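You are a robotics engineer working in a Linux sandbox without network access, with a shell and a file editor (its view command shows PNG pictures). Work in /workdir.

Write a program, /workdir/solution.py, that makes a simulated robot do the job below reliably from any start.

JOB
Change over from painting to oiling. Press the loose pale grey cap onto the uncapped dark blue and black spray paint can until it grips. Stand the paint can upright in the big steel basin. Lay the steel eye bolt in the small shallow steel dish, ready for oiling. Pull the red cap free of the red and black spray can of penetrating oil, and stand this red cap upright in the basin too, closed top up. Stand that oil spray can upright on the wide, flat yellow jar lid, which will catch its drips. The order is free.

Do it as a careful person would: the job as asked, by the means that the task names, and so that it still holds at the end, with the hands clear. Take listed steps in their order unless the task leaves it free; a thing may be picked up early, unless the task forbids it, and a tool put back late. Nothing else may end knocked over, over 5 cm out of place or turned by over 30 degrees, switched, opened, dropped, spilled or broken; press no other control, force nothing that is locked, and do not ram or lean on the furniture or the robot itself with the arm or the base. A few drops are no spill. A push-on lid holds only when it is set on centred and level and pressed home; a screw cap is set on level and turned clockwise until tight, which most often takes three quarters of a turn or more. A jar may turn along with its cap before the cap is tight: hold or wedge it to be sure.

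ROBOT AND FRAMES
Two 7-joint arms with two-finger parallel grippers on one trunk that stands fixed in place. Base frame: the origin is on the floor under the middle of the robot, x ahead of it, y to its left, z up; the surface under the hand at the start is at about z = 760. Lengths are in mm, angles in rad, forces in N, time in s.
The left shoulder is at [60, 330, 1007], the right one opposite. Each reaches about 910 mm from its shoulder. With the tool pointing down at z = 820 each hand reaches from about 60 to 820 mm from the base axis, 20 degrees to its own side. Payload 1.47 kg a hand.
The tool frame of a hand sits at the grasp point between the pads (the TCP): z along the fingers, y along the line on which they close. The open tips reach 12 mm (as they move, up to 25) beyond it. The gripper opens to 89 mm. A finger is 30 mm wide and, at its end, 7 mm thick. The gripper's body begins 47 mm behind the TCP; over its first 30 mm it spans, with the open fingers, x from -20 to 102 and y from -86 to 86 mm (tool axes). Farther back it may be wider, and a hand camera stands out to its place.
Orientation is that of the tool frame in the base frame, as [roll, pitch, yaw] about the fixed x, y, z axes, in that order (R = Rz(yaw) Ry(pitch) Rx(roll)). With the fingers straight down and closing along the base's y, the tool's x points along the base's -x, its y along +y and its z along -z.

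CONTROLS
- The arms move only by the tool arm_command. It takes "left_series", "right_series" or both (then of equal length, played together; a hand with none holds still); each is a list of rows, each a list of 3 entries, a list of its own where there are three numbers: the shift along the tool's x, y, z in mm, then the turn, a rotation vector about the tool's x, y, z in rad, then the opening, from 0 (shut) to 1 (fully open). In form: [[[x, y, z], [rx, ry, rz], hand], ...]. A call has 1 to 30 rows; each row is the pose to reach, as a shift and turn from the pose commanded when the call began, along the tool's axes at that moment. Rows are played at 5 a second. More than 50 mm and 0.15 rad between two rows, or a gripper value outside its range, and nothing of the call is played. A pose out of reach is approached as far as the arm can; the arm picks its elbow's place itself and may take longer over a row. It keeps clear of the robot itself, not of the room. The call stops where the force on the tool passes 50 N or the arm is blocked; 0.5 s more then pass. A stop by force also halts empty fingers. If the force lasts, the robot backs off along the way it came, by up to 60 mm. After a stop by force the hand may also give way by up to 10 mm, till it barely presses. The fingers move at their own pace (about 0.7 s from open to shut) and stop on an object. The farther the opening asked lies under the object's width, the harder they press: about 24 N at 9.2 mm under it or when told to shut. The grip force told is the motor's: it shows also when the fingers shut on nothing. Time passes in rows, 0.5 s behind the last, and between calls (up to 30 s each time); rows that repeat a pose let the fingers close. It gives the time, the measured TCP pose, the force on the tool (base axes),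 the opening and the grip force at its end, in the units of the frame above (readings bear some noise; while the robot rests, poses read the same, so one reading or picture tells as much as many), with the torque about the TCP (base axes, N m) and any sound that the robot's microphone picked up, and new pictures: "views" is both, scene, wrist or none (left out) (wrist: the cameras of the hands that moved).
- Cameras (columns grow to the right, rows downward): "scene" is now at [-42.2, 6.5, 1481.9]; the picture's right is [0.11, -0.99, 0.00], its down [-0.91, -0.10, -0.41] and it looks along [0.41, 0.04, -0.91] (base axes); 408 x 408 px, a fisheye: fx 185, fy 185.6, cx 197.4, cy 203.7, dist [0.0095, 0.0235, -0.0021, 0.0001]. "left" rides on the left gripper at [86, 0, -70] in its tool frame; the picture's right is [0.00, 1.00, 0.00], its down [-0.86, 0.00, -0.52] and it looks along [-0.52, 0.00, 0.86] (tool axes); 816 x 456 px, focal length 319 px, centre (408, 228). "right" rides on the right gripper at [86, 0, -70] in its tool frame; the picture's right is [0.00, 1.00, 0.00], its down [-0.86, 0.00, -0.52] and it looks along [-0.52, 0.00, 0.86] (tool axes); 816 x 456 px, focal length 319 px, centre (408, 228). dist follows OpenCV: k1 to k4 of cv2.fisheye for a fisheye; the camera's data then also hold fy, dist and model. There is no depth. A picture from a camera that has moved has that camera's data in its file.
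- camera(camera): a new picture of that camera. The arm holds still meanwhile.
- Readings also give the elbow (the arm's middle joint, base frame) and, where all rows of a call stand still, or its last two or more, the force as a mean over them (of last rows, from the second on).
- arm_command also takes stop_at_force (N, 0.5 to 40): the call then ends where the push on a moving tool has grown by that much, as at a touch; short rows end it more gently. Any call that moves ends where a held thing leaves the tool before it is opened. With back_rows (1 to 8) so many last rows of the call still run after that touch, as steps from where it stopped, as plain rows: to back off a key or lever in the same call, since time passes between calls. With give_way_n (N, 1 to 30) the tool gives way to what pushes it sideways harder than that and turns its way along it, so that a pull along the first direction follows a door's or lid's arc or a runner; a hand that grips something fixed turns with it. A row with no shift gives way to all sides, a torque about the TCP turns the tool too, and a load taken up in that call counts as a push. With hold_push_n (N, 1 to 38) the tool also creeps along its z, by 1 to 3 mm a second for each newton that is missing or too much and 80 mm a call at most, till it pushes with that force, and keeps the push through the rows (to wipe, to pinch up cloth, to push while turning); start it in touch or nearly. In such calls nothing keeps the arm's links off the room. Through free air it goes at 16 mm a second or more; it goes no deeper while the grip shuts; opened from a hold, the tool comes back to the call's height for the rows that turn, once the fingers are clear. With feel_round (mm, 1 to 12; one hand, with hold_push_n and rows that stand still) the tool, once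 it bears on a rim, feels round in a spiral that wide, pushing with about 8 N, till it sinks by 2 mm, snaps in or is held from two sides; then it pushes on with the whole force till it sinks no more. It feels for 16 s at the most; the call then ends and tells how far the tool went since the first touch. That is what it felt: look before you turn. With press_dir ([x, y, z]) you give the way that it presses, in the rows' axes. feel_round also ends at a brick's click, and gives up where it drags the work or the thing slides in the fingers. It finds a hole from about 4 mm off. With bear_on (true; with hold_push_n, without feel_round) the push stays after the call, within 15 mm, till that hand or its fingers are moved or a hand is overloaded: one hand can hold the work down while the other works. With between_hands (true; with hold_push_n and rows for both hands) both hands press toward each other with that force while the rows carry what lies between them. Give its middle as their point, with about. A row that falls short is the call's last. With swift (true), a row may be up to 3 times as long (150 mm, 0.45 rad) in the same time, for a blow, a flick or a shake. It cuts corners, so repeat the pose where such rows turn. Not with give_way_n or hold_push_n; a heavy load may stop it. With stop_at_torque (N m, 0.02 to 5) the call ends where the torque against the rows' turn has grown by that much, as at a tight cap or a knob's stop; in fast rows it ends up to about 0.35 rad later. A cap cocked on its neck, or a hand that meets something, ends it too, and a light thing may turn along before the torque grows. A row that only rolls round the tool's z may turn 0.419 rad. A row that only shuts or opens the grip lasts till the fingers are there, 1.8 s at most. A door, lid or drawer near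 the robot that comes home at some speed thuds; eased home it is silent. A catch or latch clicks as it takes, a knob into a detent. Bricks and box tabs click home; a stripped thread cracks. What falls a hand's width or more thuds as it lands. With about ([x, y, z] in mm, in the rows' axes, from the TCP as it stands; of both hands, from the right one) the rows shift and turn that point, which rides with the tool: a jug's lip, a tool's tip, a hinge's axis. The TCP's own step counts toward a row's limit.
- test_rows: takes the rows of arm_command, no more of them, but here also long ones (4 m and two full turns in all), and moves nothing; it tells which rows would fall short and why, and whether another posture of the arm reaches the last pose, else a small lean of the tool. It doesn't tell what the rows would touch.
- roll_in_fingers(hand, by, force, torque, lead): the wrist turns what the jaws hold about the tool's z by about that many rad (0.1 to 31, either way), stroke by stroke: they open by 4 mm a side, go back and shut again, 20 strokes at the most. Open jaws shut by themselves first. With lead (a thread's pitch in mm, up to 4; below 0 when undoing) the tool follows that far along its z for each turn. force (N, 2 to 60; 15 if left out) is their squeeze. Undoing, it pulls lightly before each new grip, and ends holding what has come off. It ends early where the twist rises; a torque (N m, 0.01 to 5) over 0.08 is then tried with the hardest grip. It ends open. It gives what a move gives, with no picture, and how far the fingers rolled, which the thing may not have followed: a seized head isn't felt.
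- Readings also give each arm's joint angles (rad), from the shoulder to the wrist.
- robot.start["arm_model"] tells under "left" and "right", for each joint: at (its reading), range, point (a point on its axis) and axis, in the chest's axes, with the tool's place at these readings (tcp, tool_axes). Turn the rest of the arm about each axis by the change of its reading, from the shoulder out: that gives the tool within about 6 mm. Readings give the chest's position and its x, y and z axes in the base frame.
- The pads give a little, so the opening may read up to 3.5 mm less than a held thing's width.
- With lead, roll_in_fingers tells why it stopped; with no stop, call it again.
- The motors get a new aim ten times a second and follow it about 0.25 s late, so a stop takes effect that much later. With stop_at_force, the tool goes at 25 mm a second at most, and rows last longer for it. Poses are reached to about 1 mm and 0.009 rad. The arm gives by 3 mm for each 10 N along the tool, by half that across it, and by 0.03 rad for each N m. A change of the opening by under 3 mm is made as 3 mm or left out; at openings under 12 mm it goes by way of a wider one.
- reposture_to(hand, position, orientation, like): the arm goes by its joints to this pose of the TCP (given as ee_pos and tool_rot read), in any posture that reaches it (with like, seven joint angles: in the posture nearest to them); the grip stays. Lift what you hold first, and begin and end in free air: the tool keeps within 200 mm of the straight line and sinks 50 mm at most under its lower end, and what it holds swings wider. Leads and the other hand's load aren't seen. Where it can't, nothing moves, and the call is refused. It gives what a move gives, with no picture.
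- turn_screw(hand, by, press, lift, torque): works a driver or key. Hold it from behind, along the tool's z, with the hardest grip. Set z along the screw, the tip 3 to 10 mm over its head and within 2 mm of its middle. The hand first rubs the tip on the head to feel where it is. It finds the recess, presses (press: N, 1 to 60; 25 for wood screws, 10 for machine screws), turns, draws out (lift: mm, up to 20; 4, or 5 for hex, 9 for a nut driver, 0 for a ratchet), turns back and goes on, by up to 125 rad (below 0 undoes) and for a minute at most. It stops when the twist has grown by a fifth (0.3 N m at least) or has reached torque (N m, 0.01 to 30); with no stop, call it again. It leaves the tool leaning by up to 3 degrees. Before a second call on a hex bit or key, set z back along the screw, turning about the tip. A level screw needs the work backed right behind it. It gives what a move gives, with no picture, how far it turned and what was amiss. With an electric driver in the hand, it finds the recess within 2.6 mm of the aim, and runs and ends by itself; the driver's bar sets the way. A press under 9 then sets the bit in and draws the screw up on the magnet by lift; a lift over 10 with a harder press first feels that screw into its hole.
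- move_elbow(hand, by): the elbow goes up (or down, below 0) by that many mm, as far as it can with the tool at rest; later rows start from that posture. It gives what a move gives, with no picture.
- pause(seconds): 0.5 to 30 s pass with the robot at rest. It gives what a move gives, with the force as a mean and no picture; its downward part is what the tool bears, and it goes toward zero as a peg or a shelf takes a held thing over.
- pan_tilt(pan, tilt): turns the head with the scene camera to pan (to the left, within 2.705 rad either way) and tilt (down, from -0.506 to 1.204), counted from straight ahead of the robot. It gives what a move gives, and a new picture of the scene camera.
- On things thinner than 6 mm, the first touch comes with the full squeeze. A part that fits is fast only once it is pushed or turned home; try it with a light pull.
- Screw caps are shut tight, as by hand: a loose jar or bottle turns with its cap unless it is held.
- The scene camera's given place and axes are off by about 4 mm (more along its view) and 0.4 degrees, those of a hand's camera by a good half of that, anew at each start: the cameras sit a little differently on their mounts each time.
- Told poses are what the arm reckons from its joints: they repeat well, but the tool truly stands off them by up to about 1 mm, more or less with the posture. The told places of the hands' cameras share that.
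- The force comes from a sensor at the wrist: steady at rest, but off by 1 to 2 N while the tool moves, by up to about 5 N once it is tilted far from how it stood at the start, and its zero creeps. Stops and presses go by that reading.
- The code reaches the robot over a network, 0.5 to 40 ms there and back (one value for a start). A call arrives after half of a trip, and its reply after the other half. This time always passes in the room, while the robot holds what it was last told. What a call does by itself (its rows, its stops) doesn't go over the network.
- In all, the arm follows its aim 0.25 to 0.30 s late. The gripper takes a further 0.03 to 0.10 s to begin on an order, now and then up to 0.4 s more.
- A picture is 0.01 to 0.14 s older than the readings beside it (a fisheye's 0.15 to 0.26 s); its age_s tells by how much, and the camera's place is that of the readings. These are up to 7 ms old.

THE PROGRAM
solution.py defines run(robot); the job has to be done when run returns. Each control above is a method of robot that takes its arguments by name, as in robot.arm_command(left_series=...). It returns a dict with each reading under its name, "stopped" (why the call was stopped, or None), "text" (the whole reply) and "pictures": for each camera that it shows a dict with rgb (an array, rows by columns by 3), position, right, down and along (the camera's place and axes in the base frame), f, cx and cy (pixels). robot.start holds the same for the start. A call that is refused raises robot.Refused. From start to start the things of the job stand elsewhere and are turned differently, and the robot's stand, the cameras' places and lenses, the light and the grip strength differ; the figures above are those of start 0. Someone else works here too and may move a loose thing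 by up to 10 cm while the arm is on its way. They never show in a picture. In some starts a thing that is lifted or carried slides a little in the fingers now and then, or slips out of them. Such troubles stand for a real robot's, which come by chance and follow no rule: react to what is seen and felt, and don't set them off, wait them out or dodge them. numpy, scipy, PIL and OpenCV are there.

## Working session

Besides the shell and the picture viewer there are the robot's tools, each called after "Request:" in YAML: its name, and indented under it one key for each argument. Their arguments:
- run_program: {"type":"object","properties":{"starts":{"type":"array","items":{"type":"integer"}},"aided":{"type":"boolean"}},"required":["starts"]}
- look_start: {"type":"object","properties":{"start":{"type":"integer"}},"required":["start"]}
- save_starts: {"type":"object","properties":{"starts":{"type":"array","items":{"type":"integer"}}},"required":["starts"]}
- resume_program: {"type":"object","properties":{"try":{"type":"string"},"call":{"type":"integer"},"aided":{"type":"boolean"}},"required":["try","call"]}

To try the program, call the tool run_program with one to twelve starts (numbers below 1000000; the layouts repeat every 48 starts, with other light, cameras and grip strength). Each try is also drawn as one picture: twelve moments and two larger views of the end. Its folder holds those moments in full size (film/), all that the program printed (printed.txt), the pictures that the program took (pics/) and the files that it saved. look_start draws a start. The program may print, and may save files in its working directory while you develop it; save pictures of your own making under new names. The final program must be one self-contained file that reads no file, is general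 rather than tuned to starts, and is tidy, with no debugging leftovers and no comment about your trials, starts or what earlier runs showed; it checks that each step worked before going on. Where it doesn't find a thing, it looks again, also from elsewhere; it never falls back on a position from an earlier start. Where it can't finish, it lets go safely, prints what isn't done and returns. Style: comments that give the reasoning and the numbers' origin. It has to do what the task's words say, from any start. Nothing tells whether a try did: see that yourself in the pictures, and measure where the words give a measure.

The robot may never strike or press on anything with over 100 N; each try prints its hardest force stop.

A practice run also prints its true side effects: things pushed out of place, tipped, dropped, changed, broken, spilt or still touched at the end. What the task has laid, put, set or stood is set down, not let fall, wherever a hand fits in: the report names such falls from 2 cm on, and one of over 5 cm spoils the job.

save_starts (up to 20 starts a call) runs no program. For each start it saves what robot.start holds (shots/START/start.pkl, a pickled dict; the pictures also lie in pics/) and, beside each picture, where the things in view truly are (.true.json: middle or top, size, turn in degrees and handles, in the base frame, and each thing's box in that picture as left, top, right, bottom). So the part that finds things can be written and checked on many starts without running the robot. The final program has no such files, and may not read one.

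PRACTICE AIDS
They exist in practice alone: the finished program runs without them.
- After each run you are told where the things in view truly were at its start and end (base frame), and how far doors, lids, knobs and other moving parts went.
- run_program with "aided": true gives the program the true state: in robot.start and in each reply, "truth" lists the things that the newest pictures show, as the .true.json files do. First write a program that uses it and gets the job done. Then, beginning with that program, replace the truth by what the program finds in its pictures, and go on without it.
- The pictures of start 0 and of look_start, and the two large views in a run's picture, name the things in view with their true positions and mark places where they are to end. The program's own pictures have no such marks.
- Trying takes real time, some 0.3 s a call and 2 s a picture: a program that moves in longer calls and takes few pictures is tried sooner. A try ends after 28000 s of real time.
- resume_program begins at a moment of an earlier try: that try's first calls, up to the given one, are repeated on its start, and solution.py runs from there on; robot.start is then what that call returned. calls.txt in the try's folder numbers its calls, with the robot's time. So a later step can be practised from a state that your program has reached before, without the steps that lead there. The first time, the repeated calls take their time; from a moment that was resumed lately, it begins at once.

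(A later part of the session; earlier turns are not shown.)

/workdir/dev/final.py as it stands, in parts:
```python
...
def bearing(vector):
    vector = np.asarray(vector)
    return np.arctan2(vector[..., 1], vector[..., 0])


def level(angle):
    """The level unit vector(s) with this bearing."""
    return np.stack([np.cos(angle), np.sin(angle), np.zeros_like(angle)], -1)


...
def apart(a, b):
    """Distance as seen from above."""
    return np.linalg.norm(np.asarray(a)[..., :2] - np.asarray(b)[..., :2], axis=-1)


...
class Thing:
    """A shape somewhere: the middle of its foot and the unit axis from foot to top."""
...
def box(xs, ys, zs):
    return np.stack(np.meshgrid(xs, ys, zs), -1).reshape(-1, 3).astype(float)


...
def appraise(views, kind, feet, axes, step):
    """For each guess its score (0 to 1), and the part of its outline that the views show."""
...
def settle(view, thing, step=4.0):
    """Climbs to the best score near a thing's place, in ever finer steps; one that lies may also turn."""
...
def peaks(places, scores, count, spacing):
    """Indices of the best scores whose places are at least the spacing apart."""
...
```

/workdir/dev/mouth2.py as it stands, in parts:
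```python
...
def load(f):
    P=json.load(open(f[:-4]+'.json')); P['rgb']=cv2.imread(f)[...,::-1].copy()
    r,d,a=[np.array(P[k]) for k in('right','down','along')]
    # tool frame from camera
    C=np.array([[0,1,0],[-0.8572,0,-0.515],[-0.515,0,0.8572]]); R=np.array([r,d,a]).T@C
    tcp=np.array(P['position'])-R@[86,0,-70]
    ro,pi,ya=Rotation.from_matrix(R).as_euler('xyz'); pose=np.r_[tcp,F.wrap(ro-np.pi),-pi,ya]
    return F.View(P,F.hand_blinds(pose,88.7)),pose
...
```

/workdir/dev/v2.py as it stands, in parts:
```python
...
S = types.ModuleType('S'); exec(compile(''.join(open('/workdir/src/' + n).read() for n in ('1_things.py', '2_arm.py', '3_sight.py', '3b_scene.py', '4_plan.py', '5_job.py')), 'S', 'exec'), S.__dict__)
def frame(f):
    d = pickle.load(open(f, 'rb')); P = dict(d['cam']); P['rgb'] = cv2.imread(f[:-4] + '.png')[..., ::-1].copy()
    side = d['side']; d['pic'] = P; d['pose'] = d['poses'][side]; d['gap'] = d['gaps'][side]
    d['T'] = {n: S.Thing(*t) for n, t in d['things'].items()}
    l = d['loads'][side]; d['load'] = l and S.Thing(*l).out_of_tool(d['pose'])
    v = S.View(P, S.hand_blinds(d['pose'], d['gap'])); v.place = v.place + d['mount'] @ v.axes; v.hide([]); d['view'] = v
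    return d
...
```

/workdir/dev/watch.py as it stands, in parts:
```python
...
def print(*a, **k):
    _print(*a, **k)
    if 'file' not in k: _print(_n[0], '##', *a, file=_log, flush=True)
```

Request:
run_program:
  starts: [1066,1067,1068,1069,1070,1071,1072,1073,1074,1075,1076,1077]

```text
start 1066: the program ran to its end; ended at 240 s after 156 calls; force stops 0; side effects: none; picture: runs/062_start1066/film.png
truly, at the start (base frame, mm): spray can middle [682.0, -40.0, 849.0], turned 82.0 degrees; steel basin middle [570.0, -280.0, 797.0], turned -90.0 degrees; eye bolt middle [413.0, 339.0, 764.0], turned 79.0 degrees; steel parts dish middle [573.0, 466.0, 781.0], turned -171.0 degrees; penetrating oil can middle [700.0, 114.0, 841.0], turned -99.0 degrees; lid middle [700.0, 114.0, 913.0], turned -99.0 degrees; yellow jar lid middle [680.0, 300.0, 768.0], turned -90.0 degrees
truly, at the end (base frame, mm): spray can middle [533.0, -264.0, 853.0], turned 66.0 degrees; steel basin middle [570.0, -280.0, 797.0], turned -90.0 degrees; eye bolt middle [573.0, 469.0, 778.0], turned 15.0 degrees; steel parts dish middle [573.0, 466.0, 781.0], turned -171.0 degrees; penetrating oil can middle [680.0, 300.0, 857.0], turned -85.0 degrees; lid middle [607.0, -281.0, 787.0], turned -167.0 degrees; yellow jar lid middle [680.0, 300.0, 768.0], turned -90.0 degrees; lid middle [533.0, -264.0, 937.0], turned -107.0 degrees
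truly, parts that move: top middle drawer unit drawer slides from 0 (shut) to 455 (open) mm: 0 at the start, 0 to 0 on the way, 0 at the end; green motor shaft turns from 0 (shut) to 360 (open) degrees: -0 at the start, -0 to -0 on the way, -0 at the end; second middle drawer unit drawer slides from 0 (shut) to 455 (open) mm: 0 at the start, 0 to 0 on the way, 0 at the end; blue pliers handle turns from 0 (shut) to 32 (open) degrees: 0 at the start, 0 to 0 on the way, 0 at the end; red pliers handle turns from 0 (shut) to 32 (open) degrees: -0 at the start, -0 to -0 on the way, -0 at the end; parts case latch turns from 0 (shut) to 90 (open) degrees: -0 at the start, -0 to -0 on the way, -0 at the end; top left drawer unit drawer slides from 0 (shut) to 455 (open) mm: 0 at the start, 0 to 0 on the way, 0 at the end; parts case lid turns from 0 (shut) to 115 (open) degrees: -0 at the start, -0 to -0 on the way, -0 at the end
Next: pull the red cap off the oil can
Next: stand the oil can on the yellow lid
Next: set the grey cap on the paint can
Next: stand the paint can in the basin
Next: lay the eye bolt in the dish
The job is done.

start 1067: the program ran to its end; ended at 274 s after 170 calls; force stops 0; side effects: none; picture: runs/062_start1067/film.png
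truly, at the start (base frame, mm): spray can middle [766.0, -59.0, 849.0], turned 96.0 degrees; steel basin middle [620.0, -230.0, 797.0], turned -90.0 degrees; eye bolt middle [590.0, 253.0, 764.0], turned 21.0 degrees; steel parts dish middle [500.0, 583.0, 781.0], turned -99.0 degrees; penetrating oil can middle [732.0, 103.0, 841.0], turned 15.0 degrees; lid middle [732.0, 103.0, 913.0], turned 15.0 degrees; yellow jar lid middle [730.0, 350.0, 768.0], turned -90.0 degrees; lid middle [550.0, 0.0, 786.0], turned -90.0 degrees
truly, at the end (base frame, mm): spray can middle [579.0, -239.0, 853.0], turned 96.0 degrees; steel basin middle [620.0, -230.0, 797.0], turned -90.0 degrees; eye bolt middle [502.0, 585.0, 778.0], turned 30.0 degrees; steel parts dish middle [500.0, 583.0, 781.0], turned -99.0 degrees; penetrating oil can middle [731.0, 349.0, 857.0], turned 34.0 degrees; lid middle [655.0, -223.0, 787.0], turned -41.0 degrees; yellow jar lid middle [730.0, 350.0, 768.0], turned -90.0 degrees; lid middle [579.0, -239.0, 937.0], turned -90.0 degrees
truly, parts that move: top middle drawer unit drawer slides from 0 (shut) to 455 (open) mm: 0 at the start, 0 to 0 on the way, 0 at the end; blue pliers handle turns from 0 (shut) to 32 (open) degrees: 0 at the start, 0 to 0 on the way, 0 at the end; second middle drawer unit drawer slides from 0 (shut) to 455 (open) mm: 0 at the start, 0 to 0 on the way, 0 at the end; red pliers handle turns from 0 (shut) to 32 (open) degrees: -0 at the start, -0 to -0 on the way, -0 at the end; third middle drawer unit drawer slides from 0 (shut) to 455 (open) mm: 0 at the start, 0 to 0 on the way, 0 at the end; top left drawer unit drawer slides from 0 (shut) to 455 (open) mm: 0 at the start, 0 to 0 on the way, 0 at the end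; parts case lid turns from 0 (shut) to 115 (open) degrees: -0 at the start, -0 to -0 on the way, -0 at the end; second left drawer unit drawer slides from 0 (shut) to 455 (open) mm: 0 at the start, 0 to 0 on the way, 0 at the end
Next: pull the red cap off the oil can
  the capped oil can slipped from the fingers
Next: pull the red cap off the oil can
Next: stand the oil can on the yellow lid
Next: set the grey cap on the paint can
Next: stand the paint can in the basin
Next: lay the eye bolt in the dish
The job is done.

start 1068: the program ran to its end; ended at 253 s after 155 calls; force stops 0; side effects: none; picture: runs/062_start1068/film.png
truly, at the start (base frame, mm): spray can middle [665.0, -9.0, 849.0], turned -15.0 degrees; steel basin middle [520.0, -280.0, 797.0], turned -90.0 degrees; eye bolt middle [512.0, 62.0, 764.0], turned 46.0 degrees; steel parts dish middle [412.0, 333.0, 781.0], turned -61.0 degrees; penetrating oil can middle [635.0, 109.0, 841.0], turned -171.0 degrees; lid middle [635.0, 109.0, 913.0], turned -171.0 degrees; yellow jar lid middle [630.0, 300.0, 768.0], turned -90.0 degrees; lid middle [450.0, -50.0, 786.0], turned -90.0 degrees
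truly, at the end (base frame, mm): spray can middle [480.0, -280.0, 853.0], turned -31.0 degrees; steel basin middle [520.0, -280.0, 797.0], turned -90.0 degrees; eye bolt middle [414.0, 334.0, 778.0], turned 0.0 degrees; steel parts dish middle [412.0, 333.0, 781.0], turned -61.0 degrees; penetrating oil can middle [632.0, 300.0, 857.0], turned -155.0 degrees; lid middle [557.0, -281.0, 787.0], turned 104.0 degrees; yellow jar lid middle [630.0, 300.0, 768.0], turned -90.0 degrees; lid middle [480.0, -280.0, 937.0], turned -106.0 degrees; parts case latch middle [557.0, 766.0, 810.0], turned to -0.0 degrees (shut 0.0, open 90.0)
truly, parts that move: parts case latch turns from 0 (shut) to 90 (open) degrees: -0 at the start, -0 to -0 on the way, -0 at the end; top middle drawer unit drawer slides from 0 (shut) to 455 (open) mm: 0 at the start, 0 to 0 on the way, 0 at the end; green motor shaft turns from 0 (shut) to 360 (open) degrees: -0 at the start, -0 to -0 on the way, -0 at the end; second middle drawer unit drawer slides from 0 (shut) to 455 (open) mm: 0 at the start, 0 to 0 on the way, 0 at the end; blue pliers handle turns from 0 (shut) to 32 (open) degrees: 0 at the start, 0 to 0 on the way, 0 at the end; red pliers handle turns from 0 (shut) to 32 (open) degrees: -0 at the start, -0 to -0 on the way, -0 at the end; third middle drawer unit drawer slides from 0 (shut) to 455 (open) mm: 0 at the start, 0 to 0 on the way, 0 at the end
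Next: pull the red cap off the oil can
Next: stand the oil can on the yellow lid
Next: set the grey cap on the paint can
Next: stand the paint can in the basin
Next: lay the eye bolt in the dish
The job is done.

start 1069: the program ran to its end; ended at 249 s after 155 calls; force stops 0; side effects: none; picture: runs/062_start1069/film.png
truly, at the start (base frame, mm): spray can middle [676.0, 27.0, 849.0], turned 92.0 degrees; steel basin middle [570.0, -280.0, 797.0], turned -90.0 degrees; eye bolt middle [424.0, 220.0, 764.0], turned -55.0 degrees; steel parts dish middle [523.0, 379.0, 781.0], turned 89.0 degrees; penetrating oil can middle [704.0, 120.0, 841.0], turned -131.0 degrees; lid middle [704.0, 120.0, 913.0], turned -131.0 degrees; yellow jar lid middle [680.0, 300.0, 768.0], turned -90.0 degrees; lid middle [500.0, -50.0, 786.0], turned -90.0 degrees
truly, at the end (base frame, mm): spray can middle [534.0, -292.0, 853.0], turned 61.0 degrees; steel basin middle [570.0, -280.0, 797.0], turned -90.0 degrees; eye bolt middle [524.0, 380.0, 778.0], turned 0.0 degrees; steel parts dish middle [523.0, 379.0, 781.0], turned 89.0 degrees; penetrating oil can middle [680.0, 302.0, 857.0], turned -59.0 degrees; lid middle [602.0, -272.0, 787.0], turned -176.0 degrees; yellow jar lid middle [680.0, 300.0, 768.0], turned -90.0 degrees; lid middle [534.0, -292.0, 937.0], turned -121.0 degrees
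truly, parts that move: top middle drawer unit drawer slides from 0 (shut) to 455 (open) mm: 0 at the start, 0 to 0 on the way, 0 at the end; green motor shaft turns from 0 (shut) to 360 (open) degrees: -0 at the start, -0 to -0 on the way, -0 at the end; second middle drawer unit drawer slides from 0 (shut) to 455 (open) mm: 0 at the start, 0 to 0 on the way, 0 at the end; red pliers handle turns from 0 (shut) to 32 (open) degrees: -0 at the start, -0 to -0 on the way, -0 at the end; blue pliers handle turns from 0 (shut) to 32 (open) degrees: 0 at the start, 0 to 0 on the way, 0 at the end; third middle drawer unit drawer slides from 0 (shut) to 455 (open) mm: 0 at the start, 0 to 0 on the way, 0 at the end; parts case latch turns from 0 (shut) to 90 (open) degrees: -0 at the start, -0 to -0 on the way, -0 at the end; top left drawer unit drawer slides from 0 (shut) to 455 (open) mm: 0 at the start, 0 to 0 on the way, 0 at the end
Next: pull the red cap off the oil can
Next: stand the oil can on the yellow lid
Next: set the grey cap on the paint can
Next: stand the paint can in the basin
Next: lay the eye bolt in the dish
The job is done.

start 1070: the program ran to its end; ended at 247 s after 157 calls; force stops 0; side effects: none; picture: runs/062_start1070/film.png
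truly, at the start (base frame, mm): spray can middle [515.0, -14.0, 849.0], turned 100.0 degrees; steel basin middle [570.0, -330.0, 797.0], turned -90.0 degrees; eye bolt middle [430.0, 150.0, 764.0], turned 5.0 degrees; steel parts dish middle [521.0, 488.0, 781.0], turned 46.0 degrees; penetrating oil can middle [694.0, 8.0, 841.0], turned 41.0 degrees; lid middle [694.0, 8.0, 913.0], turned 41.0 degrees; yellow jar lid middle [680.0, 250.0, 768.0], turned -90.0 degrees; lid middle [500.0, -100.0, 786.0], turned -90.0 degrees
truly, at the end (base frame, mm): spray can middle [531.0, -321.0, 853.0], turned 69.0 degrees; steel basin middle [570.0, -330.0, 797.0], turned -90.0 degrees; eye bolt middle [524.0, 487.0, 778.0], turned 15.0 degrees; steel parts dish middle [521.0, 488.0, 781.0], turned 46.0 degrees; penetrating oil can middle [681.0, 249.0, 857.0], turned 56.0 degrees; lid middle [608.0, -340.0, 787.0], turned -59.0 degrees; yellow jar lid middle [680.0, 250.0, 768.0], turned -90.0 degrees; lid middle [531.0, -321.0, 937.0], turned -122.0 degrees; parts case latch middle [607.0, 716.0, 810.0], turned to -0.0 degrees (shut 0.0, open 90.0)
truly, parts that move: parts case latch turns from 0 (shut) to 90 (open) degrees: -0 at the start, -0 to -0 on the way, -0 at the end; top middle drawer unit drawer slides from 0 (shut) to 455 (open) mm: 0 at the start, 0 to 0 on the way, 0 at the end; green motor shaft turns from 0 (shut) to 360 (open) degrees: -0 at the start, -0 to -0 on the way, -0 at the end; second middle drawer unit drawer slides from 0 (shut) to 455 (open) mm: 0 at the start, 0 to 0 on the way, 0 at the end; blue pliers handle turns from 0 (shut) to 32 (open) degrees: 0 at the start, 0 to 0 on the way, 0 at the end; red pliers handle turns from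 0 (shut) to 32 (open) degrees: -0 at the start, -0 to -0 on the way, -0 at the end; third middle drawer unit drawer slides from 0 (shut) to 455 (open) mm: 0 at the start, 0 to 0 on the way, 0 at the end; top left drawer unit drawer slides from 0 (shut) to 455 (open) mm: 0 at the start, 0 to 0 on the way, 0 at the end
Next: pull the red cap off the oil can
Next: stand the oil can on the yellow lid
Next: set the grey cap on the paint can
Next: stand the paint can in the basin
Next: lay the eye bolt in the dish
The job is done.

start 1071: the program ran to its end; ended at 239 s after 154 calls; force stops 0; side effects: none; picture: runs/062_start1071/film.png
truly, at the start (base frame, mm): spray can middle [741.0, -81.0, 849.0], turned -176.0 degrees; steel basin middle [620.0, -280.0, 797.0], turned -90.0 degrees; eye bolt middle [505.0, 150.0, 764.0], turned 165.0 degrees; steel parts dish middle [635.0, 514.0, 781.0], turned 108.0 degrees; penetrating oil can middle [723.0, 47.0, 841.0], turned 51.0 degrees; lid middle [723.0, 47.0, 913.0], turned 51.0 degrees; yellow jar lid middle [730.0, 300.0, 768.0], turned -90.0 degrees; lid middle [550.0, -50.0, 786.0], turned -90.0 degrees
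truly, at the end (base frame, mm): spray can middle [584.0, -260.0, 853.0], turned -176.0 degrees; steel basin middle [620.0, -280.0, 797.0], turned -90.0 degrees; eye bolt middle [636.0, 513.0, 778.0], turned -165.0 degrees; steel parts dish middle [635.0, 514.0, 781.0], turned 108.0 degrees; penetrating oil can middle [730.0, 300.0, 857.0], turned 75.0 degrees; lid middle [660.0, -281.0, 787.0], turned -23.0 degrees; yellow jar lid middle [730.0, 300.0, 768.0], turned -90.0 degrees; lid middle [584.0, -260.0, 937.0], turned -90.0 degrees
truly, parts that move: top middle drawer unit drawer slides from 0 (shut) to 455 (open) mm: 0 at the start, 0 to 0 on the way, 0 at the end; green motor shaft turns from 0 (shut) to 360 (open) degrees: -0 at the start, -0 to -0 on the way, -0 at the end; second middle drawer unit drawer slides from 0 (shut) to 455 (open) mm: 0 at the start, 0 to 0 on the way, 0 at the end; blue pliers handle turns from 0 (shut) to 32 (open) degrees: 0 at the start, 0 to 0 on the way, 0 at the end; red pliers handle turns from 0 (shut) to 32 (open) degrees: -0 at the start, -0 to -0 on the way, -0 at the end; third middle drawer unit drawer slides from 0 (shut) to 455 (open) mm: 0 at the start, 0 to 0 on the way, 0 at the end; parts case latch turns from 0 (shut) to 90 (open) degrees: -0 at the start, -0 to -0 on the way, -0 at the end; top left drawer unit drawer slides from 0 (shut) to 455 (open) mm: 0 at the start, 0 to 0 on the way, 0 at the end
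Next: pull the red cap off the oil can
Next: stand the oil can on the yellow lid
Next: set the grey cap on the paint can
Next: stand the paint can in the basin
Next: lay the eye bolt in the dish
The job is done.

start 1072: the program ran to its end; ended at 245 s after 134 calls; force stops 0; side effects: none; picture: runs/062_start1072/film.png
truly, at the start (base frame, mm): spray can middle [733.0, -88.0, 849.0], turned -95.0 degrees; steel basin middle [570.0, -280.0, 797.0], turned -90.0 degrees; eye bolt middle [457.0, 160.0, 764.0], turned 135.0 degrees; steel parts dish middle [484.0, 319.0, 781.0], turned -12.0 degrees; penetrating oil can middle [686.0, 31.0, 841.0], turned -68.0 degrees; lid middle [686.0, 31.0, 913.0], turned -68.0 degrees; yellow jar lid middle [680.0, 300.0, 768.0], turned -90.0 degrees; lid middle [500.0, -50.0, 786.0], turned -90.0 degrees
truly, at the end (base frame, mm): spray can middle [533.0, -270.0, 853.0], turned -95.0 degrees; steel basin middle [570.0, -280.0, 797.0], turned -90.0 degrees; eye bolt middle [457.0, 160.0, 764.0], turned 135.0 degrees; steel parts dish middle [484.0, 319.0, 781.0], turned -12.0 degrees; penetrating oil can middle [681.0, 300.0, 857.0], turned -46.0 degrees; lid middle [609.0, -270.0, 787.0], turned -137.0 degrees; yellow jar lid middle [680.0, 300.0, 768.0], turned -90.0 degrees; lid middle [533.0, -270.0, 937.0], turned -93.0 degrees
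truly, parts that move: top middle drawer unit drawer slides from 0 (shut) to 455 (open) mm: 0 at the start, 0 to 0 on the way, 0 at the end; green motor shaft turns from 0 (shut) to 360 (open) degrees: -0 at the start, -0 to -0 on the way, -0 at the end; second middle drawer unit drawer slides from 0 (shut) to 455 (open) mm: 0 at the start, 0 to 0 on the way, 0 at the end; blue pliers handle turns from 0 (shut) to 32 (open) degrees: 0 at the start, 0 to 0 on the way, 0 at the end; red pliers handle turns from 0 (shut) to 32 (open) degrees: -0 at the start, -0 to -0 on the way, -0 at the end; third middle drawer unit drawer slides from 0 (shut) to 455 (open) mm: 0 at the start, 0 to 0 on the way, 0 at the end
Next: pull the red cap off the oil can
Next: stand the oil can on the yellow lid
Next: set the grey cap on the paint can
Next: stand the paint can in the basin
Next: lay the eye bolt in the dish
  no hand can do that with the eye bolt
Next: lay the eye bolt in the dish
  no hand can do that with the eye bolt
  no hand can do that with the eye bolt
Next: lay the eye bolt in the dish
  no hand can do that with the eye bolt
  no hand can do that with the eye bolt
Next: lay the eye bolt in the dish
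  no hand can do that with the eye bolt
  no hand can do that with the eye bolt
Next: lay the eye bolt in the dish
  no hand can do that with the eye bolt
  no hand can do that with the eye bolt
Next: lay the eye bolt in the dish
  no hand can do that with the eye bolt
  no hand can do that with the eye bolt
Next: lay the eye bolt in the dish
  no hand can do that with the eye bolt
  no hand can do that with the eye bolt
Next: lay the eye bolt in the dish
  no hand can do that with the eye bolt
  no hand can do that with the eye bolt
Not done: lay the eye bolt in the dish

start 1073: the program ran to its end; ended at 253 s after 168 calls; force stops 0; side effects: none; picture: runs/062_start1073/film.png
truly, at the start (base frame, mm): spray can middle [652.0, -151.0, 849.0], turned 24.0 degrees; steel basin middle [570.0, -330.0, 797.0], turned -90.0 degrees; eye bolt middle [622.0, 105.0, 764.0], turned 81.0 degrees; steel parts dish middle [483.0, 381.0, 781.0], turned 111.0 degrees; penetrating oil can middle [671.0, -5.0, 841.0], turned 68.0 degrees; lid middle [671.0, -5.0, 913.0], turned 68.0 degrees; yellow jar lid middle [680.0, 250.0, 768.0], turned -90.0 degrees; lid middle [500.0, -100.0, 786.0], turned -90.0 degrees
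truly, at the end (base frame, mm): spray can middle [530.0, -329.0, 853.0], turned 10.0 degrees; steel basin middle [570.0, -330.0, 797.0], turned -90.0 degrees; eye bolt middle [484.0, 380.0, 778.0], turned 180.0 degrees; steel parts dish middle [483.0, 381.0, 781.0], turned 111.0 degrees; penetrating oil can middle [680.0, 247.0, 857.0], turned 82.0 degrees; lid middle [608.0, -328.0, 787.0], turned -28.0 degrees; yellow jar lid middle [680.0, 250.0, 768.0], turned -90.0 degrees; lid middle [530.0, -329.0, 937.0], turned -123.0 degrees; parts case latch middle [607.0, 716.0, 810.0], turned to -0.0 degrees (shut 0.0, open 90.0)
truly, parts that move: parts case latch turns from 0 (shut) to 90 (open) degrees: -0 at the start, -0 to -0 on the way, -0 at the end; top middle drawer unit drawer slides from 0 (shut) to 455 (open) mm: 0 at the start, 0 to 0 on the way, 0 at the end; second middle drawer unit drawer slides from 0 (shut) to 455 (open) mm: 0 at the start, 0 to 0 on the way, 0 at the end; blue pliers handle turns from 0 (shut) to 32 (open) degrees: 0 at the start, 0 to 0 on the way, 0 at the end; red pliers handle turns from 0 (shut) to 32 (open) degrees: -0 at the start, -0 to -0 on the way, -0 at the end; third middle drawer unit drawer slides from 0 (shut) to 455 (open) mm: 0 at the start, 0 to 0 on the way, 0 at the end; top left drawer unit drawer slides from 0 (shut) to 455 (open) mm: 0 at the start, 0 to 0 on the way, 0 at the end
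Next: pull the red cap off the oil can
Next: stand the oil can on the yellow lid
Next: set the grey cap on the paint can
Next: stand the paint can in the basin
Next: lay the eye bolt in the dish
The job is done.

start 1074: the program ran to its end; ended at 280 s after 180 calls; force stops 0; side effects: none; picture: runs/062_start1074/film.png
truly, at the start (base frame, mm): spray can middle [665.0, 55.0, 849.0], turned 109.0 degrees; steel basin middle [620.0, -280.0, 797.0], turned -90.0 degrees; eye bolt middle [563.0, 45.0, 764.0], turned 138.0 degrees; steel parts dish middle [523.0, 504.0, 781.0], turned -148.0 degrees; penetrating oil can middle [846.0, 135.0, 841.0], turned 3.0 degrees; lid middle [846.0, 135.0, 913.0], turned 3.0 degrees; yellow jar lid middle [730.0, 300.0, 768.0], turned -90.0 degrees; lid middle [550.0, -50.0, 786.0], turned -90.0 degrees
truly, at the end (base frame, mm): spray can middle [582.0, -270.0, 853.0], turned 92.0 degrees; steel basin middle [620.0, -280.0, 797.0], turned -90.0 degrees; eye bolt middle [524.0, 503.0, 778.0], turned -165.0 degrees; steel parts dish middle [523.0, 504.0, 781.0], turned -148.0 degrees; penetrating oil can middle [732.0, 299.0, 857.0], turned 18.0 degrees; lid middle [659.0, -268.0, 787.0], turned -57.0 degrees; yellow jar lid middle [730.0, 300.0, 768.0], turned -90.0 degrees; lid middle [582.0, -270.0, 937.0], turned -107.0 degrees
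truly, parts that move: top middle drawer unit drawer slides from 0 (shut) to 455 (open) mm: 0 at the start, 0 to 0 on the way, 0 at the end; second middle drawer unit drawer slides from 0 (shut) to 455 (open) mm: 0 at the start, 0 to 0 on the way, 0 at the end; blue pliers handle turns from 0 (shut) to 32 (open) degrees: 0 at the start, 0 to 0 on the way, 0 at the end; red pliers handle turns from 0 (shut) to 32 (open) degrees: -0 at the start, -0 to -0 on the way, -0 at the end; third middle drawer unit drawer slides from 0 (shut) to 455 (open) mm: 0 at the start, 0 to 0 on the way, 0 at the end; top left drawer unit drawer slides from 0 (shut) to 455 (open) mm: 0 at the start, 0 to 0 on the way, 0 at the end; parts case lid turns from 0 (shut) to 115 (open) degrees: -0 at the start, -0 to -0 on the way, -0 at the end; second left drawer unit drawer slides from 0 (shut) to 455 (open) mm: 0 at the start, 0 to 0 on the way, 0 at the end
Next: pull the red cap off the oil can
Next: pull the red cap off the oil can
Next: stand the oil can on the yellow lid
Next: set the grey cap on the paint can
Next: stand the paint can in the basin
Next: lay the eye bolt in the dish
The job is done.

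start 1075: the program ran to its end; ended at 311 s after 194 calls; force stops 0; side effects: none; picture: runs/062_start1075/film.png
truly, at the start (base frame, mm): spray can middle [633.0, 99.0, 849.0], turned -67.0 degrees; steel basin middle [570.0, -280.0, 797.0], turned -90.0 degrees; eye bolt middle [449.0, 84.0, 764.0], turned 170.0 degrees; steel parts dish middle [454.0, 459.0, 781.0], turned 171.0 degrees; penetrating oil can middle [784.0, 127.0, 841.0], turned 8.0 degrees; lid middle [784.0, 127.0, 913.0], turned 8.0 degrees; yellow jar lid middle [680.0, 300.0, 768.0], turned -90.0 degrees; lid middle [500.0, -50.0, 786.0], turned -90.0 degrees
truly, at the end (base frame, mm): spray can middle [532.0, -271.0, 853.0], turned -81.0 degrees; steel basin middle [570.0, -280.0, 797.0], turned -90.0 degrees; eye bolt middle [456.0, 459.0, 778.0], turned -165.0 degrees; steel parts dish middle [454.0, 459.0, 781.0], turned 171.0 degrees; penetrating oil can middle [682.0, 301.0, 857.0], turned 24.0 degrees; lid middle [607.0, -269.0, 787.0], turned -82.0 degrees; yellow jar lid middle [680.0, 300.0, 768.0], turned -90.0 degrees; lid middle [532.0, -271.0, 937.0], turned -90.0 degrees
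truly, parts that move: green motor shaft turns from 0 (shut) to 360 (open) degrees: -0 at the start, -0 to -0 on the way, -0 at the end; top middle drawer unit drawer slides from 0 (shut) to 455 (open) mm: 0 at the start, 0 to 0 on the way, 0 at the end; second middle drawer unit drawer slides from 0 (shut) to 455 (open) mm: 0 at the start, 0 to 0 on the way, 0 at the end; blue pliers handle turns from 0 (shut) to 32 (open) degrees: 0 at the start, 0 to 0 on the way, 0 at the end; red pliers handle turns from 0 (shut) to 32 (open) degrees: -0 at the start, -0 to -0 on the way, -0 at the end; parts case latch turns from 0 (shut) to 90 (open) degrees: -0 at the start, -0 to -0 on the way, -0 at the end; top left drawer unit drawer slides from 0 (shut) to 455 (open) mm: 0 at the start, 0 to 0 on the way, 0 at the end; parts case lid turns from 0 (shut) to 115 (open) degrees: -0 at the start, -0 to -0 on the way, -0 at the end
Next: pull the red cap off the oil can
Next: pull the red cap off the oil can
Next: stand the oil can on the yellow lid
Next: set the grey cap on the paint can
Next: stand the paint can in the basin
Next: lay the eye bolt in the dish
The job is done.

start 1076: the program ran to its end; ended at 288 s after 181 calls; force stops 0; side effects: none; picture: runs/062_start1076/film.png
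truly, at the start (base frame, mm): spray can middle [511.0, 98.0, 849.0], turned -113.0 degrees; steel basin middle [620.0, -230.0, 797.0], turned -90.0 degrees; eye bolt middle [531.0, 236.0, 764.0], turned -97.0 degrees; steel parts dish middle [572.0, 624.0, 781.0], turned -94.0 degrees; penetrating oil can middle [885.0, 163.0, 841.0], turned 22.0 degrees; lid middle [885.0, 163.0, 913.0], turned 22.0 degrees; yellow jar lid middle [730.0, 350.0, 768.0], turned -90.0 degrees; lid middle [550.0, 0.0, 786.0], turned -90.0 degrees
truly, at the end (base frame, mm): spray can middle [584.0, -215.0, 853.0], turned -141.0 degrees; steel basin middle [620.0, -230.0, 797.0], turned -90.0 degrees; eye bolt middle [575.0, 625.0, 778.0], turned -150.0 degrees; steel parts dish middle [572.0, 624.0, 781.0], turned -94.0 degrees; penetrating oil can middle [733.0, 350.0, 857.0], turned 14.0 degrees; lid middle [658.0, -218.0, 787.0], turned -82.0 degrees; yellow jar lid middle [730.0, 350.0, 768.0], turned -90.0 degrees; lid middle [584.0, -215.0, 937.0], turned -133.0 degrees
truly, parts that move: top middle drawer unit drawer slides from 0 (shut) to 455 (open) mm: 0 at the start, 0 to 0 on the way, 0 at the end; green motor shaft turns from 0 (shut) to 360 (open) degrees: -0 at the start, -0 to -0 on the way, -0 at the end; blue pliers handle turns from 0 (shut) to 32 (open) degrees: 0 at the start, 0 to 0 on the way, 0 at the end; second middle drawer unit drawer slides from 0 (shut) to 455 (open) mm: 0 at the start, 0 to 0 on the way, 0 at the end; red pliers handle turns from 0 (shut) to 32 (open) degrees: -0 at the start, -0 to -0 on the way, -0 at the end; third middle drawer unit drawer slides from 0 (shut) to 455 (open) mm: 0 at the start, 0 to 0 on the way, 0 at the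 end; top left drawer unit drawer slides from 0 (shut) to 455 (open) mm: 0 at the start, 0 to 0 on the way, 0 at the end; parts case lid turns from 0 (shut) to 115 (open) degrees: -0 at the start, -0 to -0 on the way, -0 at the end
Next: pull the red cap off the oil can
Next: pull the red cap off the oil can
Next: stand the oil can on the yellow lid
Next: set the grey cap on the paint can
Next: stand the paint can in the basin
Next: lay the eye bolt in the dish
The job is done.

start 1077: the program ran to its end; ended at 355 s after 222 calls; force stops 0; side effects: none; picture: runs/062_start1077/film.png
truly, at the start (base frame, mm): spray can middle [621.0, 180.0, 849.0], turned -109.0 degrees; steel basin middle [620.0, -230.0, 797.0], turned -90.0 degrees; eye bolt middle [509.0, 267.0, 764.0], turned 172.0 degrees; steel parts dish middle [533.0, 582.0, 781.0], turned 179.0 degrees; penetrating oil can middle [817.0, 173.0, 841.0], turned 172.0 degrees; lid middle [817.0, 173.0, 913.0], turned 172.0 degrees; yellow jar lid middle [730.0, 350.0, 768.0], turned -90.0 degrees; lid middle [550.0, 0.0, 786.0], turned -90.0 degrees
truly, at the end (base frame, mm): spray can middle [583.0, -212.0, 853.0], turned -140.0 degrees; steel basin middle [620.0, -230.0, 797.0], turned -90.0 degrees; eye bolt middle [535.0, 582.0, 778.0], turned -150.0 degrees; steel parts dish middle [533.0, 582.0, 781.0], turned 179.0 degrees; penetrating oil can middle [733.0, 350.0, 857.0], turned -171.0 degrees; lid middle [660.0, -231.0, 787.0], turned 89.0 degrees; yellow jar lid middle [730.0, 350.0, 768.0], turned -90.0 degrees; lid middle [583.0, -212.0, 937.0], turned -106.0 degrees
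truly, parts that move: top middle drawer unit drawer slides from 0 (shut) to 455 (open) mm: 0 at the start, 0 to 0 on the way, 0 at the end; blue pliers handle turns from 0 (shut) to 32 (open) degrees: 0 at the start, 0 to 0 on the way, 0 at the end; second middle drawer unit drawer slides from 0 (shut) to 455 (open) mm: 0 at the start, 0 to 0 on the way, 0 at the end; red pliers handle turns from 0 (shut) to 32 (open) degrees: -0 at the start, -0 to -0 on the way, -0 at the end; third middle drawer unit drawer slides from 0 (shut) to 455 (open) mm: 0 at the start, 0 to 0 on the way, 0 at the end; top left drawer unit drawer slides from 0 (shut) to 455 (open) mm: 0 at the start, 0 to 0 on the way, 0 at the end; parts case lid turns from 0 (shut) to 115 (open) degrees: -0 at the start, -0 to -0 on the way, -0 at the end; second left drawer unit drawer slides from 0 (shut) to 455 (open) mm: 0 at the start, 0 to 0 on the way, 0 at the end
Next: pull the red cap off the oil can
Next: pull the red cap off the oil can
Next: pull the red cap off the oil can
Next: stand the oil can on the yellow lid
Next: set the grey cap on the paint can
Next: stand the paint can in the basin
Next: lay the eye bolt in the dish
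  the fingers missed the eye bolt
Next: lay the eye bolt in the dish
The job is done.
```

```bash
cd /workdir; grep -n 'FIND\|##\|LOST\|SHORT' runs/062_start1072/log.txt | cut -c1-200 | head -30; grep 'eye b=' runs/062_start1072/log.txt | sed 's/cpu.*eye b=/ /' | cut -c1-40 | tr '\n' ';'; python - <<'E'
import pickle,glob
for f in sorted(glob.glob('/workdir/runs/062_start1072/v*.pkl'))[::5]:
    d=pickle.load(open(f,'rb')); print(f[-8:], d['things'].get('eye bolt'))
E
grep -c SHORT runs/062*/log.txt | tr '\n' ' '; cat runs/062*/log.txt | grep -o ' E[0-9]*' | sort -k1.3n | uniq -c | head -5
```

```text
17:12   FIND basin 750 4 ('basin', array([ 570., -281.,  760.]), array([0., 0., 1.])) 0.75 cpu1.2
18:12   FIND dish 750 4 ('dish', array([481.5, 317.5, 760. ]), array([0., 0., 1.])) 0.51 cpu0.9
19:12   FIND yellow lid 750 4 ('yellow lid', array([679.5, 294.5, 760. ]), array([0., 0., 1.])) 0.73 cpu0.6
20:12   FIND oil can 750 4 ('capped oil can', array([687. ,  30.5, 760. ]), array([0., 0., 1.])) 0.50 cpu3.3
21:12   FIND paint can 750 4 ('paint can', array([733.5, -89. , 760. ]), array([0., 0., 1.])) 0.48 cpu3.3
22:12   FIND grey cap 750 4 ('grey cap', array([500. , -51.5, 760. ]), array([0., 0., 1.])) 0.73 cpu0.7
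23:12   FIND eye bolt 750 4 ('eye bolt', array([ 941.8, -127.6,  764. ]), array([ 0.8, -0.7,  0. ])) 0.37 cpu1.3
24:12 ## Next: pull the red cap off the oil can
32:18 V006 cpu0.3 basin=0.64/0.5 oil c=0.49/1.0 paint=0.47/0.5 grey =0.57/1.0 eye b=0.15/1.0 | ERR  | LOST eye bolt
35:20 V007 cpu0.3 basin=0.65/0.3 oil c=0.56/1.0 paint=0.51/0.4 grey =0.57/1.0 eye b=0.17/1.0 | ERR  | LOST eye bolt
38:22 V008 cpu0.3 basin=0.61/0.2 oil c=0.53/1.0 paint=0.49/0.3 grey =0.55/1.0 eye b=0.17/1.0 | ERR  | LOST eye bolt
41:24 V009 cpu0.2 oil c=0.54/1.0 grey =0.55/1.0 eye b=0.17/1.0 | ERR  | LOST eye bolt
44:26 V010 cpu0.3 oil c=0.61/0.7 grey =0.61/1.0 eye b=0.15/1.0 | ERR  | LOST eye bolt
75:51 ## Next: stand the oil can on the yellow lid
108:76 ## Next: set the grey cap on the paint can
142:102 ## Next: stand the paint can in the basin
172:124 ## Next: lay the eye bolt in the dish
173:124 ##   no hand can do that with the eye bolt
174:124 ## Next: lay the eye bolt in the dish
175:124 ##   no hand can do that with the eye bolt
176:124 ##   no hand can do that with the eye bolt
177:124 ## Next: lay the eye bolt in the dish
178:124 ##   no hand can do that with the eye bolt
179:124 ##   no hand can do that with the eye bolt
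180:124 ## Next: lay the eye bolt in the dish
181:124 ##   no hand can do that with the eye bolt
182:124 ##   no hand can do that with the eye bolt
183:124 ## Next: lay the eye bolt in the dish
184:124 ##   no hand can do that with the eye bolt
185:124 ##   no hand can do that with the eye bolt
18 V006  0.15/1.0 | ERR  | LOST eye bolt;20 V007  0.17/1.0 | ERR  | LOST eye bolt;22 V008  0.17/1.0 | ERR  | LOST eye bolt;24 V009  0.17/1.0 | ERR  | LOST eye bolt;26 V010  0.15/1.0 | ERR  | LOST eye bolt;31 V011  0.25/1.0 | ERR  ;95 V028  0.26/1.0 | ERR  ;102 V029  0.24/1.0 | ERR  ;v001.pkl None
v006.pkl ('eye bolt', array([ 941.82415803, -127.61932009,  764.        ]), array([ 0.75664856, -0.65382181,  0.        ]))
v011.pkl ('eye bolt', array([ 945.65379892, -131.74337793,  764.        ]), array([ 0.74709375, -0.66471868,  0.        ]))
v016.pkl ('eye bolt', array([ 945.65379892, -131.74337793,  764.        ]), array([ 0.74709375, -0.66471868,  0.        ]))
v021.pkl ('eye bolt', array([ 945.65379892, -131.74337793,  764.        ]), array([ 0.74709375, -0.66471868,  0.        ]))
v026.pkl ('eye bolt', array([ 945.65379892, -131.74337793,  764.        ]), array([ 0.74709375, -0.66471868,  0.        ]))
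v031.pkl ('eye bolt', array([ 944.32415803, -130.61932009,  764.        ]), array([ 0.75664856, -0.65382181,  0.        ]))
v036.pkl ('eye bolt', array([ 944.32415803, -130.61932009,  764.        ]), array([ 0.75664856, -0.65382181,  0.        ]))
runs/062_start1066/log.txt:0 runs/062_start1067/log.txt:0 runs/062_start1068/log.txt:0 runs/062_start1069/log.txt:0 runs/062_start1070/log.txt:0 runs/062_start1071/log.txt:0 runs/062_start1072/log.txt:0 runs/062_start1073/log.txt:0 runs/062_start1074/log.txt:0 runs/062_start1075/log.txt:0 runs/062_start1076/log.txt:0 runs/062_start1077/log.txt:0     585  E
      1  E1094
      3  E1095
      2  E1099
      2  E1102
```

```bash
cd /workdir; python - <<'E'
from PIL import Image
ims=[Image.open(f'runs/062_start1072/v{n:03d}.png').convert('RGB') for n in (1,2,3,4)]
w,h=ims[0].size
m=Image.new('RGB',(2*w,2*h))
for i,im in enumerate(ims): m.paste(im,((i%2)*w,(i//2)*h))
m.save('dev/m.png'); print(m.size)
E
```

```text
(1632, 912)
```

View /workdir/dev/m.png

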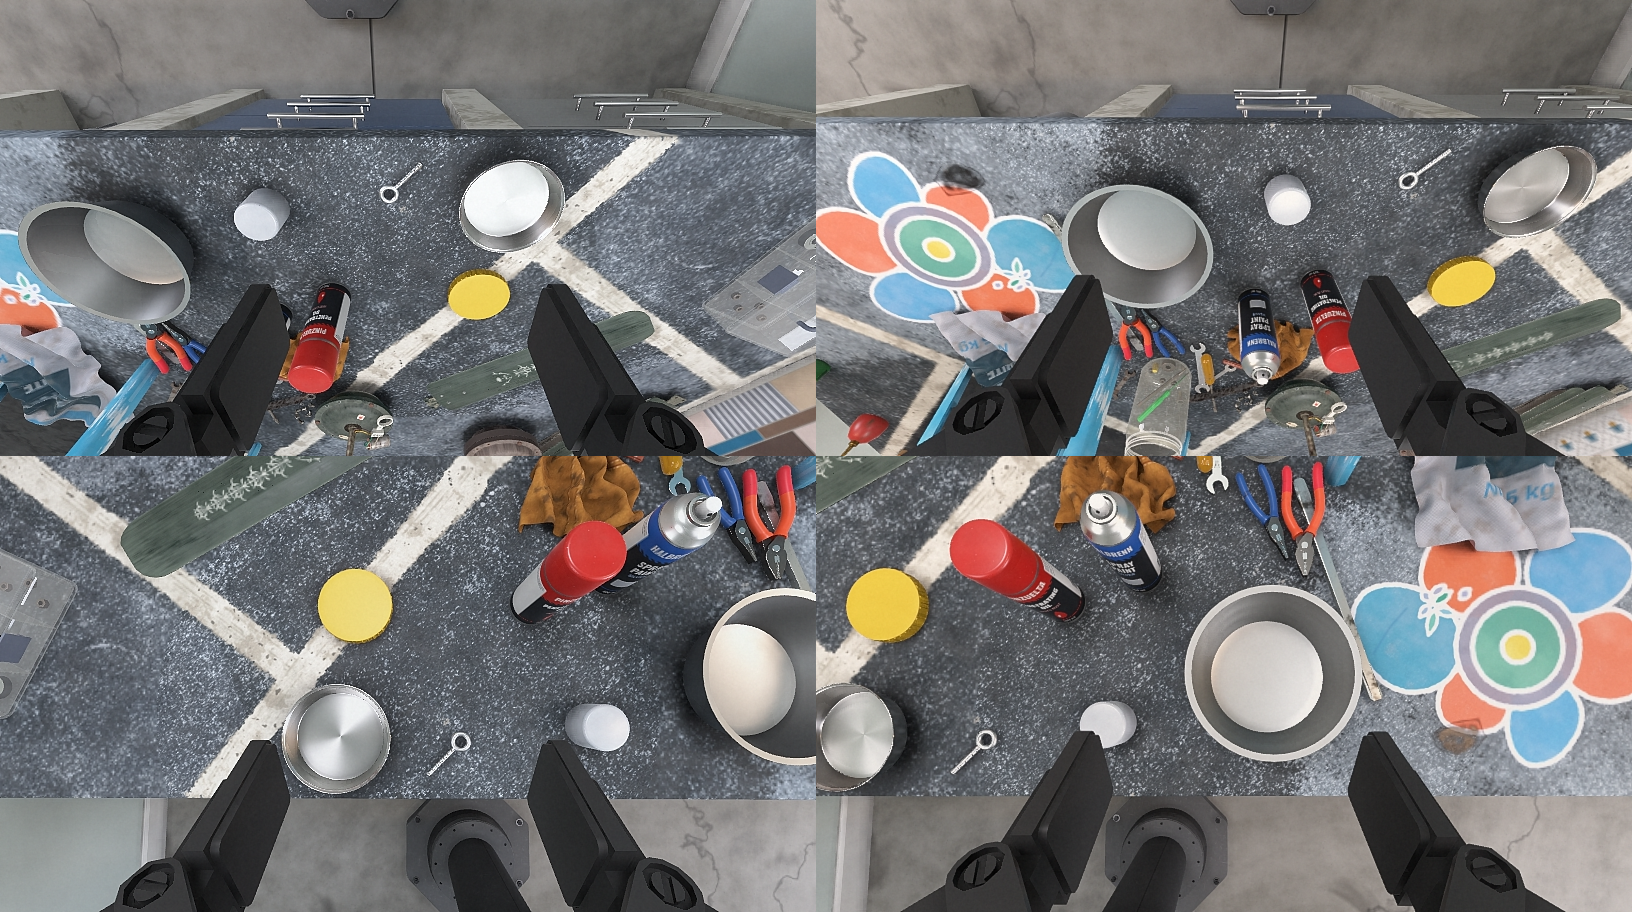

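```bash
cd /workdir/dev; cat > t40.py <<'E'
from v2 import *
run=sys.argv[1]
D=[frame(f'/workdir/runs/{run}/v{n:03d}.pkl') for n in (1,2,3,4)]
T=frame(f'/workdir/runs/{run}/v005.pkl')['T']
views=[d['view'] for d in D]
print([d['mount'] for d in D])
true=S.Thing('eye bolt',np.array([457,160,764.])-26.5*S.level(135*S.DEG),S.level(135*S.DEG))
for v in views:
    s=S.settle(v,true); print(s.thing.foot-true.foot,s.score,s.cover, S.appraise([v],'eye',s.thing.foot[None],S.UP,4.0))
span=np.arange(-750,750,4.); g=S.box(300+span,100+span,[764]); g=g[(S.apart(g,(300,100))<750)&(g[:,0]>100)]
sc,cv=np.hstack([S.appraise(views,'eye',g[i:i+2000],np.tile(S.UP,(len(g[i:i+2000]),1)),4.0) for i in range(0,len(g),2000)])
sc=sc*(cv*4>0.4)
for i in S.peaks(g,sc,40,12): print(g[i,:2],round(sc[i],2),round(cv[i],2),'<<<' if S.apart(g[i],true.foot)<12 else '',end=' | ')
near=S.apart(g,true.foot)<12; print(sc[near].max())
E
python t40.py 062_start1072
```

```text
[array([0.6, 0.6, 2.4]), array([-0.9,  3.3,  0.3]), array([-0.9,  0.6,  3. ]), array([-3.6,  4.2,  0.6])]
[-0.5 -1.   0. ] 0.51561624 0.9999846 (array([0.46], dtype=float32), array([1.], dtype=float32))
[1. 2. 0.] 0.5439508 0.999985 (array([0.47], dtype=float32), array([1.], dtype=float32))
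[ 0. -1.  0.] 0.50231194 0.999985 (array([0.46], dtype=float32), array([1.], dtype=float32))
[-0.32 -2.82  0.  ] 0.55327284 0.999985 (array([0.52], dtype=float32), array([1.], dtype=float32))
[474. 142.] 0.33 1.0 <<< | [934.  66.] 0.26 0.5  | [ 874. -206.] 0.24 0.76  | [922.  70.] 0.23 0.69  | [634. 486.] 0.21 0.75  | [598. 426.] 0.2 0.75  | [ 942. -130.] 0.2 0.33  | [438. 462.] 0.18 0.4  | [466. 478.] 0.18 0.5  | [798. 210.] 0.17 0.76  | [510. -54.] 0.17 1.0  | [478. 442.] 0.17 0.53  | [714. 590.] 0.16 0.75  | [ 550. -606.] 0.15 0.5  | [618. 350.] 0.15 1.0  | [450. 458.] 0.14 0.47  | [486. -62.] 0.14 1.0  | [938.  78.] 0.14 0.47  | [494. 458.] 0.13 0.68  | [602. 342.] 0.13 1.0  | [946.  62.] 0.13 0.47  | [414. 518.] 0.13 0.27  | [ 562. -594.] 0.13 0.5  | [834. 154.] 0.13 0.76  | [ 646. -554.] 0.12 0.69  | [702. 574.] 0.12 0.75  | [690. 558.] 0.12 0.74  | [994. -54.] 0.12 0.47  | [614. 466.] 0.12 0.75  | [630. 350.] 0.12 1.0  | [402. 526.] 0.11 0.26  | [434. 474.] 0.11 0.31  | [402. 498.] 0.11 0.25  | [398. 514.] 0.11 0.25  | [ 714. -502.] 0.11 0.56  | [470. 466.] 0.11 0.54  | [242. 546.] 0.11 0.17  | [462. 454.] 0.11 0.5  | [530. 330.] 0.11 1.0  | [894. 138.] 0.11 0.91  | 0.32623556
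```

```bash
cd /workdir/dev; cat >> t40.py <<'E'
print()
P=g[S.peaks(g,sc,30,12)]; axes=S.level(np.arange(36)*10*S.DEG)
feet,ax=np.repeat(P,36,0),np.tile(axes,(len(P),1))
sc2,cv2_=S.appraise(views,'eye bolt',feet,ax,4.0); sc2=sc2*(cv2_*4>0.4)
for i in S.peaks(feet,sc2,6,25):
    fits=[S.settle(v,S.Thing('eye bolt',feet[i],ax[i]),2.0) for v in views]
    print(feet[i],np.degrees(S.bearing(ax[i])).round(),round(sc2[i],2),[(round(float(f.score),2),round(float(f.cover),1)) for f in fits])
print(sc2[:36])
for v in views: print(S.appraise([v],'shank',feet[:36],ax[:36],4.0)[0][10:17])
E
python t40.py 062_start1072 | tail -14
```

```text
[474. 142.] 0.33 1.0 <<< | [934.  66.] 0.26 0.5  | [ 874. -206.] 0.24 0.76  | [922.  70.] 0.23 0.69  | [634. 486.] 0.21 0.75  | [598. 426.] 0.2 0.75  | [ 942. -130.] 0.2 0.33  | [438. 462.] 0.18 0.4  | [466. 478.] 0.18 0.5  | [798. 210.] 0.17 0.76  | [510. -54.] 0.17 1.0  | [478. 442.] 0.17 0.53  | [714. 590.] 0.16 0.75  | [ 550. -606.] 0.15 0.5  | [618. 350.] 0.15 1.0  | [450. 458.] 0.14 0.47  | [486. -62.] 0.14 1.0  | [938.  78.] 0.14 0.47  | [494. 458.] 0.13 0.68  | [602. 342.] 0.13 1.0  | [946.  62.] 0.13 0.47  | [414. 518.] 0.13 0.27  | [ 562. -594.] 0.13 0.5  | [834. 154.] 0.13 0.76  | [ 646. -554.] 0.12 0.69  | [702. 574.] 0.12 0.75  | [690. 558.] 0.12 0.74  | [994. -54.] 0.12 0.47  | [614. 466.] 0.12 0.75  | [630. 350.] 0.12 1.0  | [402. 526.] 0.11 0.26  | [434. 474.] 0.11 0.31  | [402. 498.] 0.11 0.25  | [398. 514.] 0.11 0.25  | [ 714. -502.] 0.11 0.56  | [470. 466.] 0.11 0.54  | [242. 546.] 0.11 0.17  | [462. 454.] 0.11 0.5  | [530. 330.] 0.11 1.0  | [894. 138.] 0.11 0.91  | 0.32623556

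[ 874. -206.  764.] 0.0 0.22 [(0.0, 0.0), (0.36, 1.0), (0.2, 0.8), (0.37, 0.8)]
[ 942. -130.  764.] -40.0 0.22 [(0.1, 0.6), (0.28, 1.0), (0.0, 0.0), (0.0, 0.0)]
[934.  66. 764.] 60.0 0.2 [(0.24, 1.0), (0.24, 1.0), (0.0, 0.0), (0.0, 0.0)]
[466. 478. 764.] -30.0 0.18 [(0.16, 1.0), (0.26, 0.8), (0.21, 0.7), (0.0, 0.0)]
[438. 462. 764.] -40.0 0.18 [(0.16, 1.0), (0.15, 0.9), (0.0, 0.0), (0.0, 0.0)]
[474. 142. 764.] 130.0 0.18 [(0.51, 1.0), (0.55, 1.0), (0.5, 1.0), (0.55, 1.0)]
[0.02 0.02 0.04 0.03 0.01 0.04 0.02 0.02 0.02 0.03 0.04 0.04 0.06 0.18 0.14 0.07 0.05 0.03 0.03 0.03 0.03 0.04 0.03 0.04 0.02 0.04 0.04 0.04 0.02 0.04 0.03 0.02 0.03
 0.03 0.03 0.02]
[0.01 0.01 0.03 0.15 0.13 0.06 0.03]
[0.02 0.04 0.08 0.49 0.11 0.05 0.02]
[-0.01  0.01  0.06  0.13  0.2   0.04  0.01]
[0.01 0.03 0.05 0.1  0.33 0.1  0.03]
```

```bash
cd /workdir; python - <<'E'
import re,glob,numpy as np,collections
F=collections.defaultdict(list)
for f in sorted(glob.glob('runs/*/log.txt')):
    if f<'runs/022': continue
    seen=set()
    for l in open(f):
        m=re.match(r'(\d+)   FIND (.*?) 750 4 .*\) (0\.\d+) cpu',l)
        if m and m[2] not in seen and int(m[1])<16: seen.add(m[2]); F[m[2]].append((float(m[3]),f.split('/')[1]))
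for k,v in F.items():
    v.sort(); print(k,len(v),'median',v[len(v)//2][0],v[:5])
E
ls -d runs/*/ | wc -l; ls runs/*/v004.pkl | wc -l; du -sh runs
```

```text
basin 75 median 0.73 [(0.55, '052_start1053'), (0.57, '046_start1034'), (0.62, '062_start1073'), (0.64, '030_start36'), (0.65, '028_start36')]
dish 75 median 0.48 [(0.41, '042_start202'), (0.42, '024_start27'), (0.42, '038_start46'), (0.42, '062_start1067'), (0.43, '024_start29')]
yellow lid 75 median 0.7 [(0.43, '030_start36'), (0.44, '028_start36'), (0.53, '031_start36'), (0.54, '038_start46'), (0.54, '046_start1034')]
oil can 75 median 0.54 [(0.43, '024_start29'), (0.45, '042_start210'), (0.46, '038_start47'), (0.46, '052_start1053'), (0.47, '024_start37')]
paint can 75 median 0.5 [(0.38, '038_start100'), (0.39, '033_start4'), (0.41, '040_start148'), (0.44, '062_start1077'), (0.45, '056_start3')]
red cap 7 median 0.64 [(0.61, '046_start1034'), (0.63, '023_start25'), (0.63, '031_start36'), (0.64, '028_start36'), (0.64, '030_start36')]
grey cap 72 median 0.74 [(0.28, '055_start7'), (0.64, '023_start25'), (0.67, '038_start46'), (0.67, '062_start1068'), (0.68, '054_start12')]
eye bolt 75 median 0.58 [(0.3, '024_start37'), (0.31, '053_start20'), (0.35, '024_start33'), (0.37, '062_start1072'), (0.45, '024_start35')]
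170
116
9.0G	runs
```

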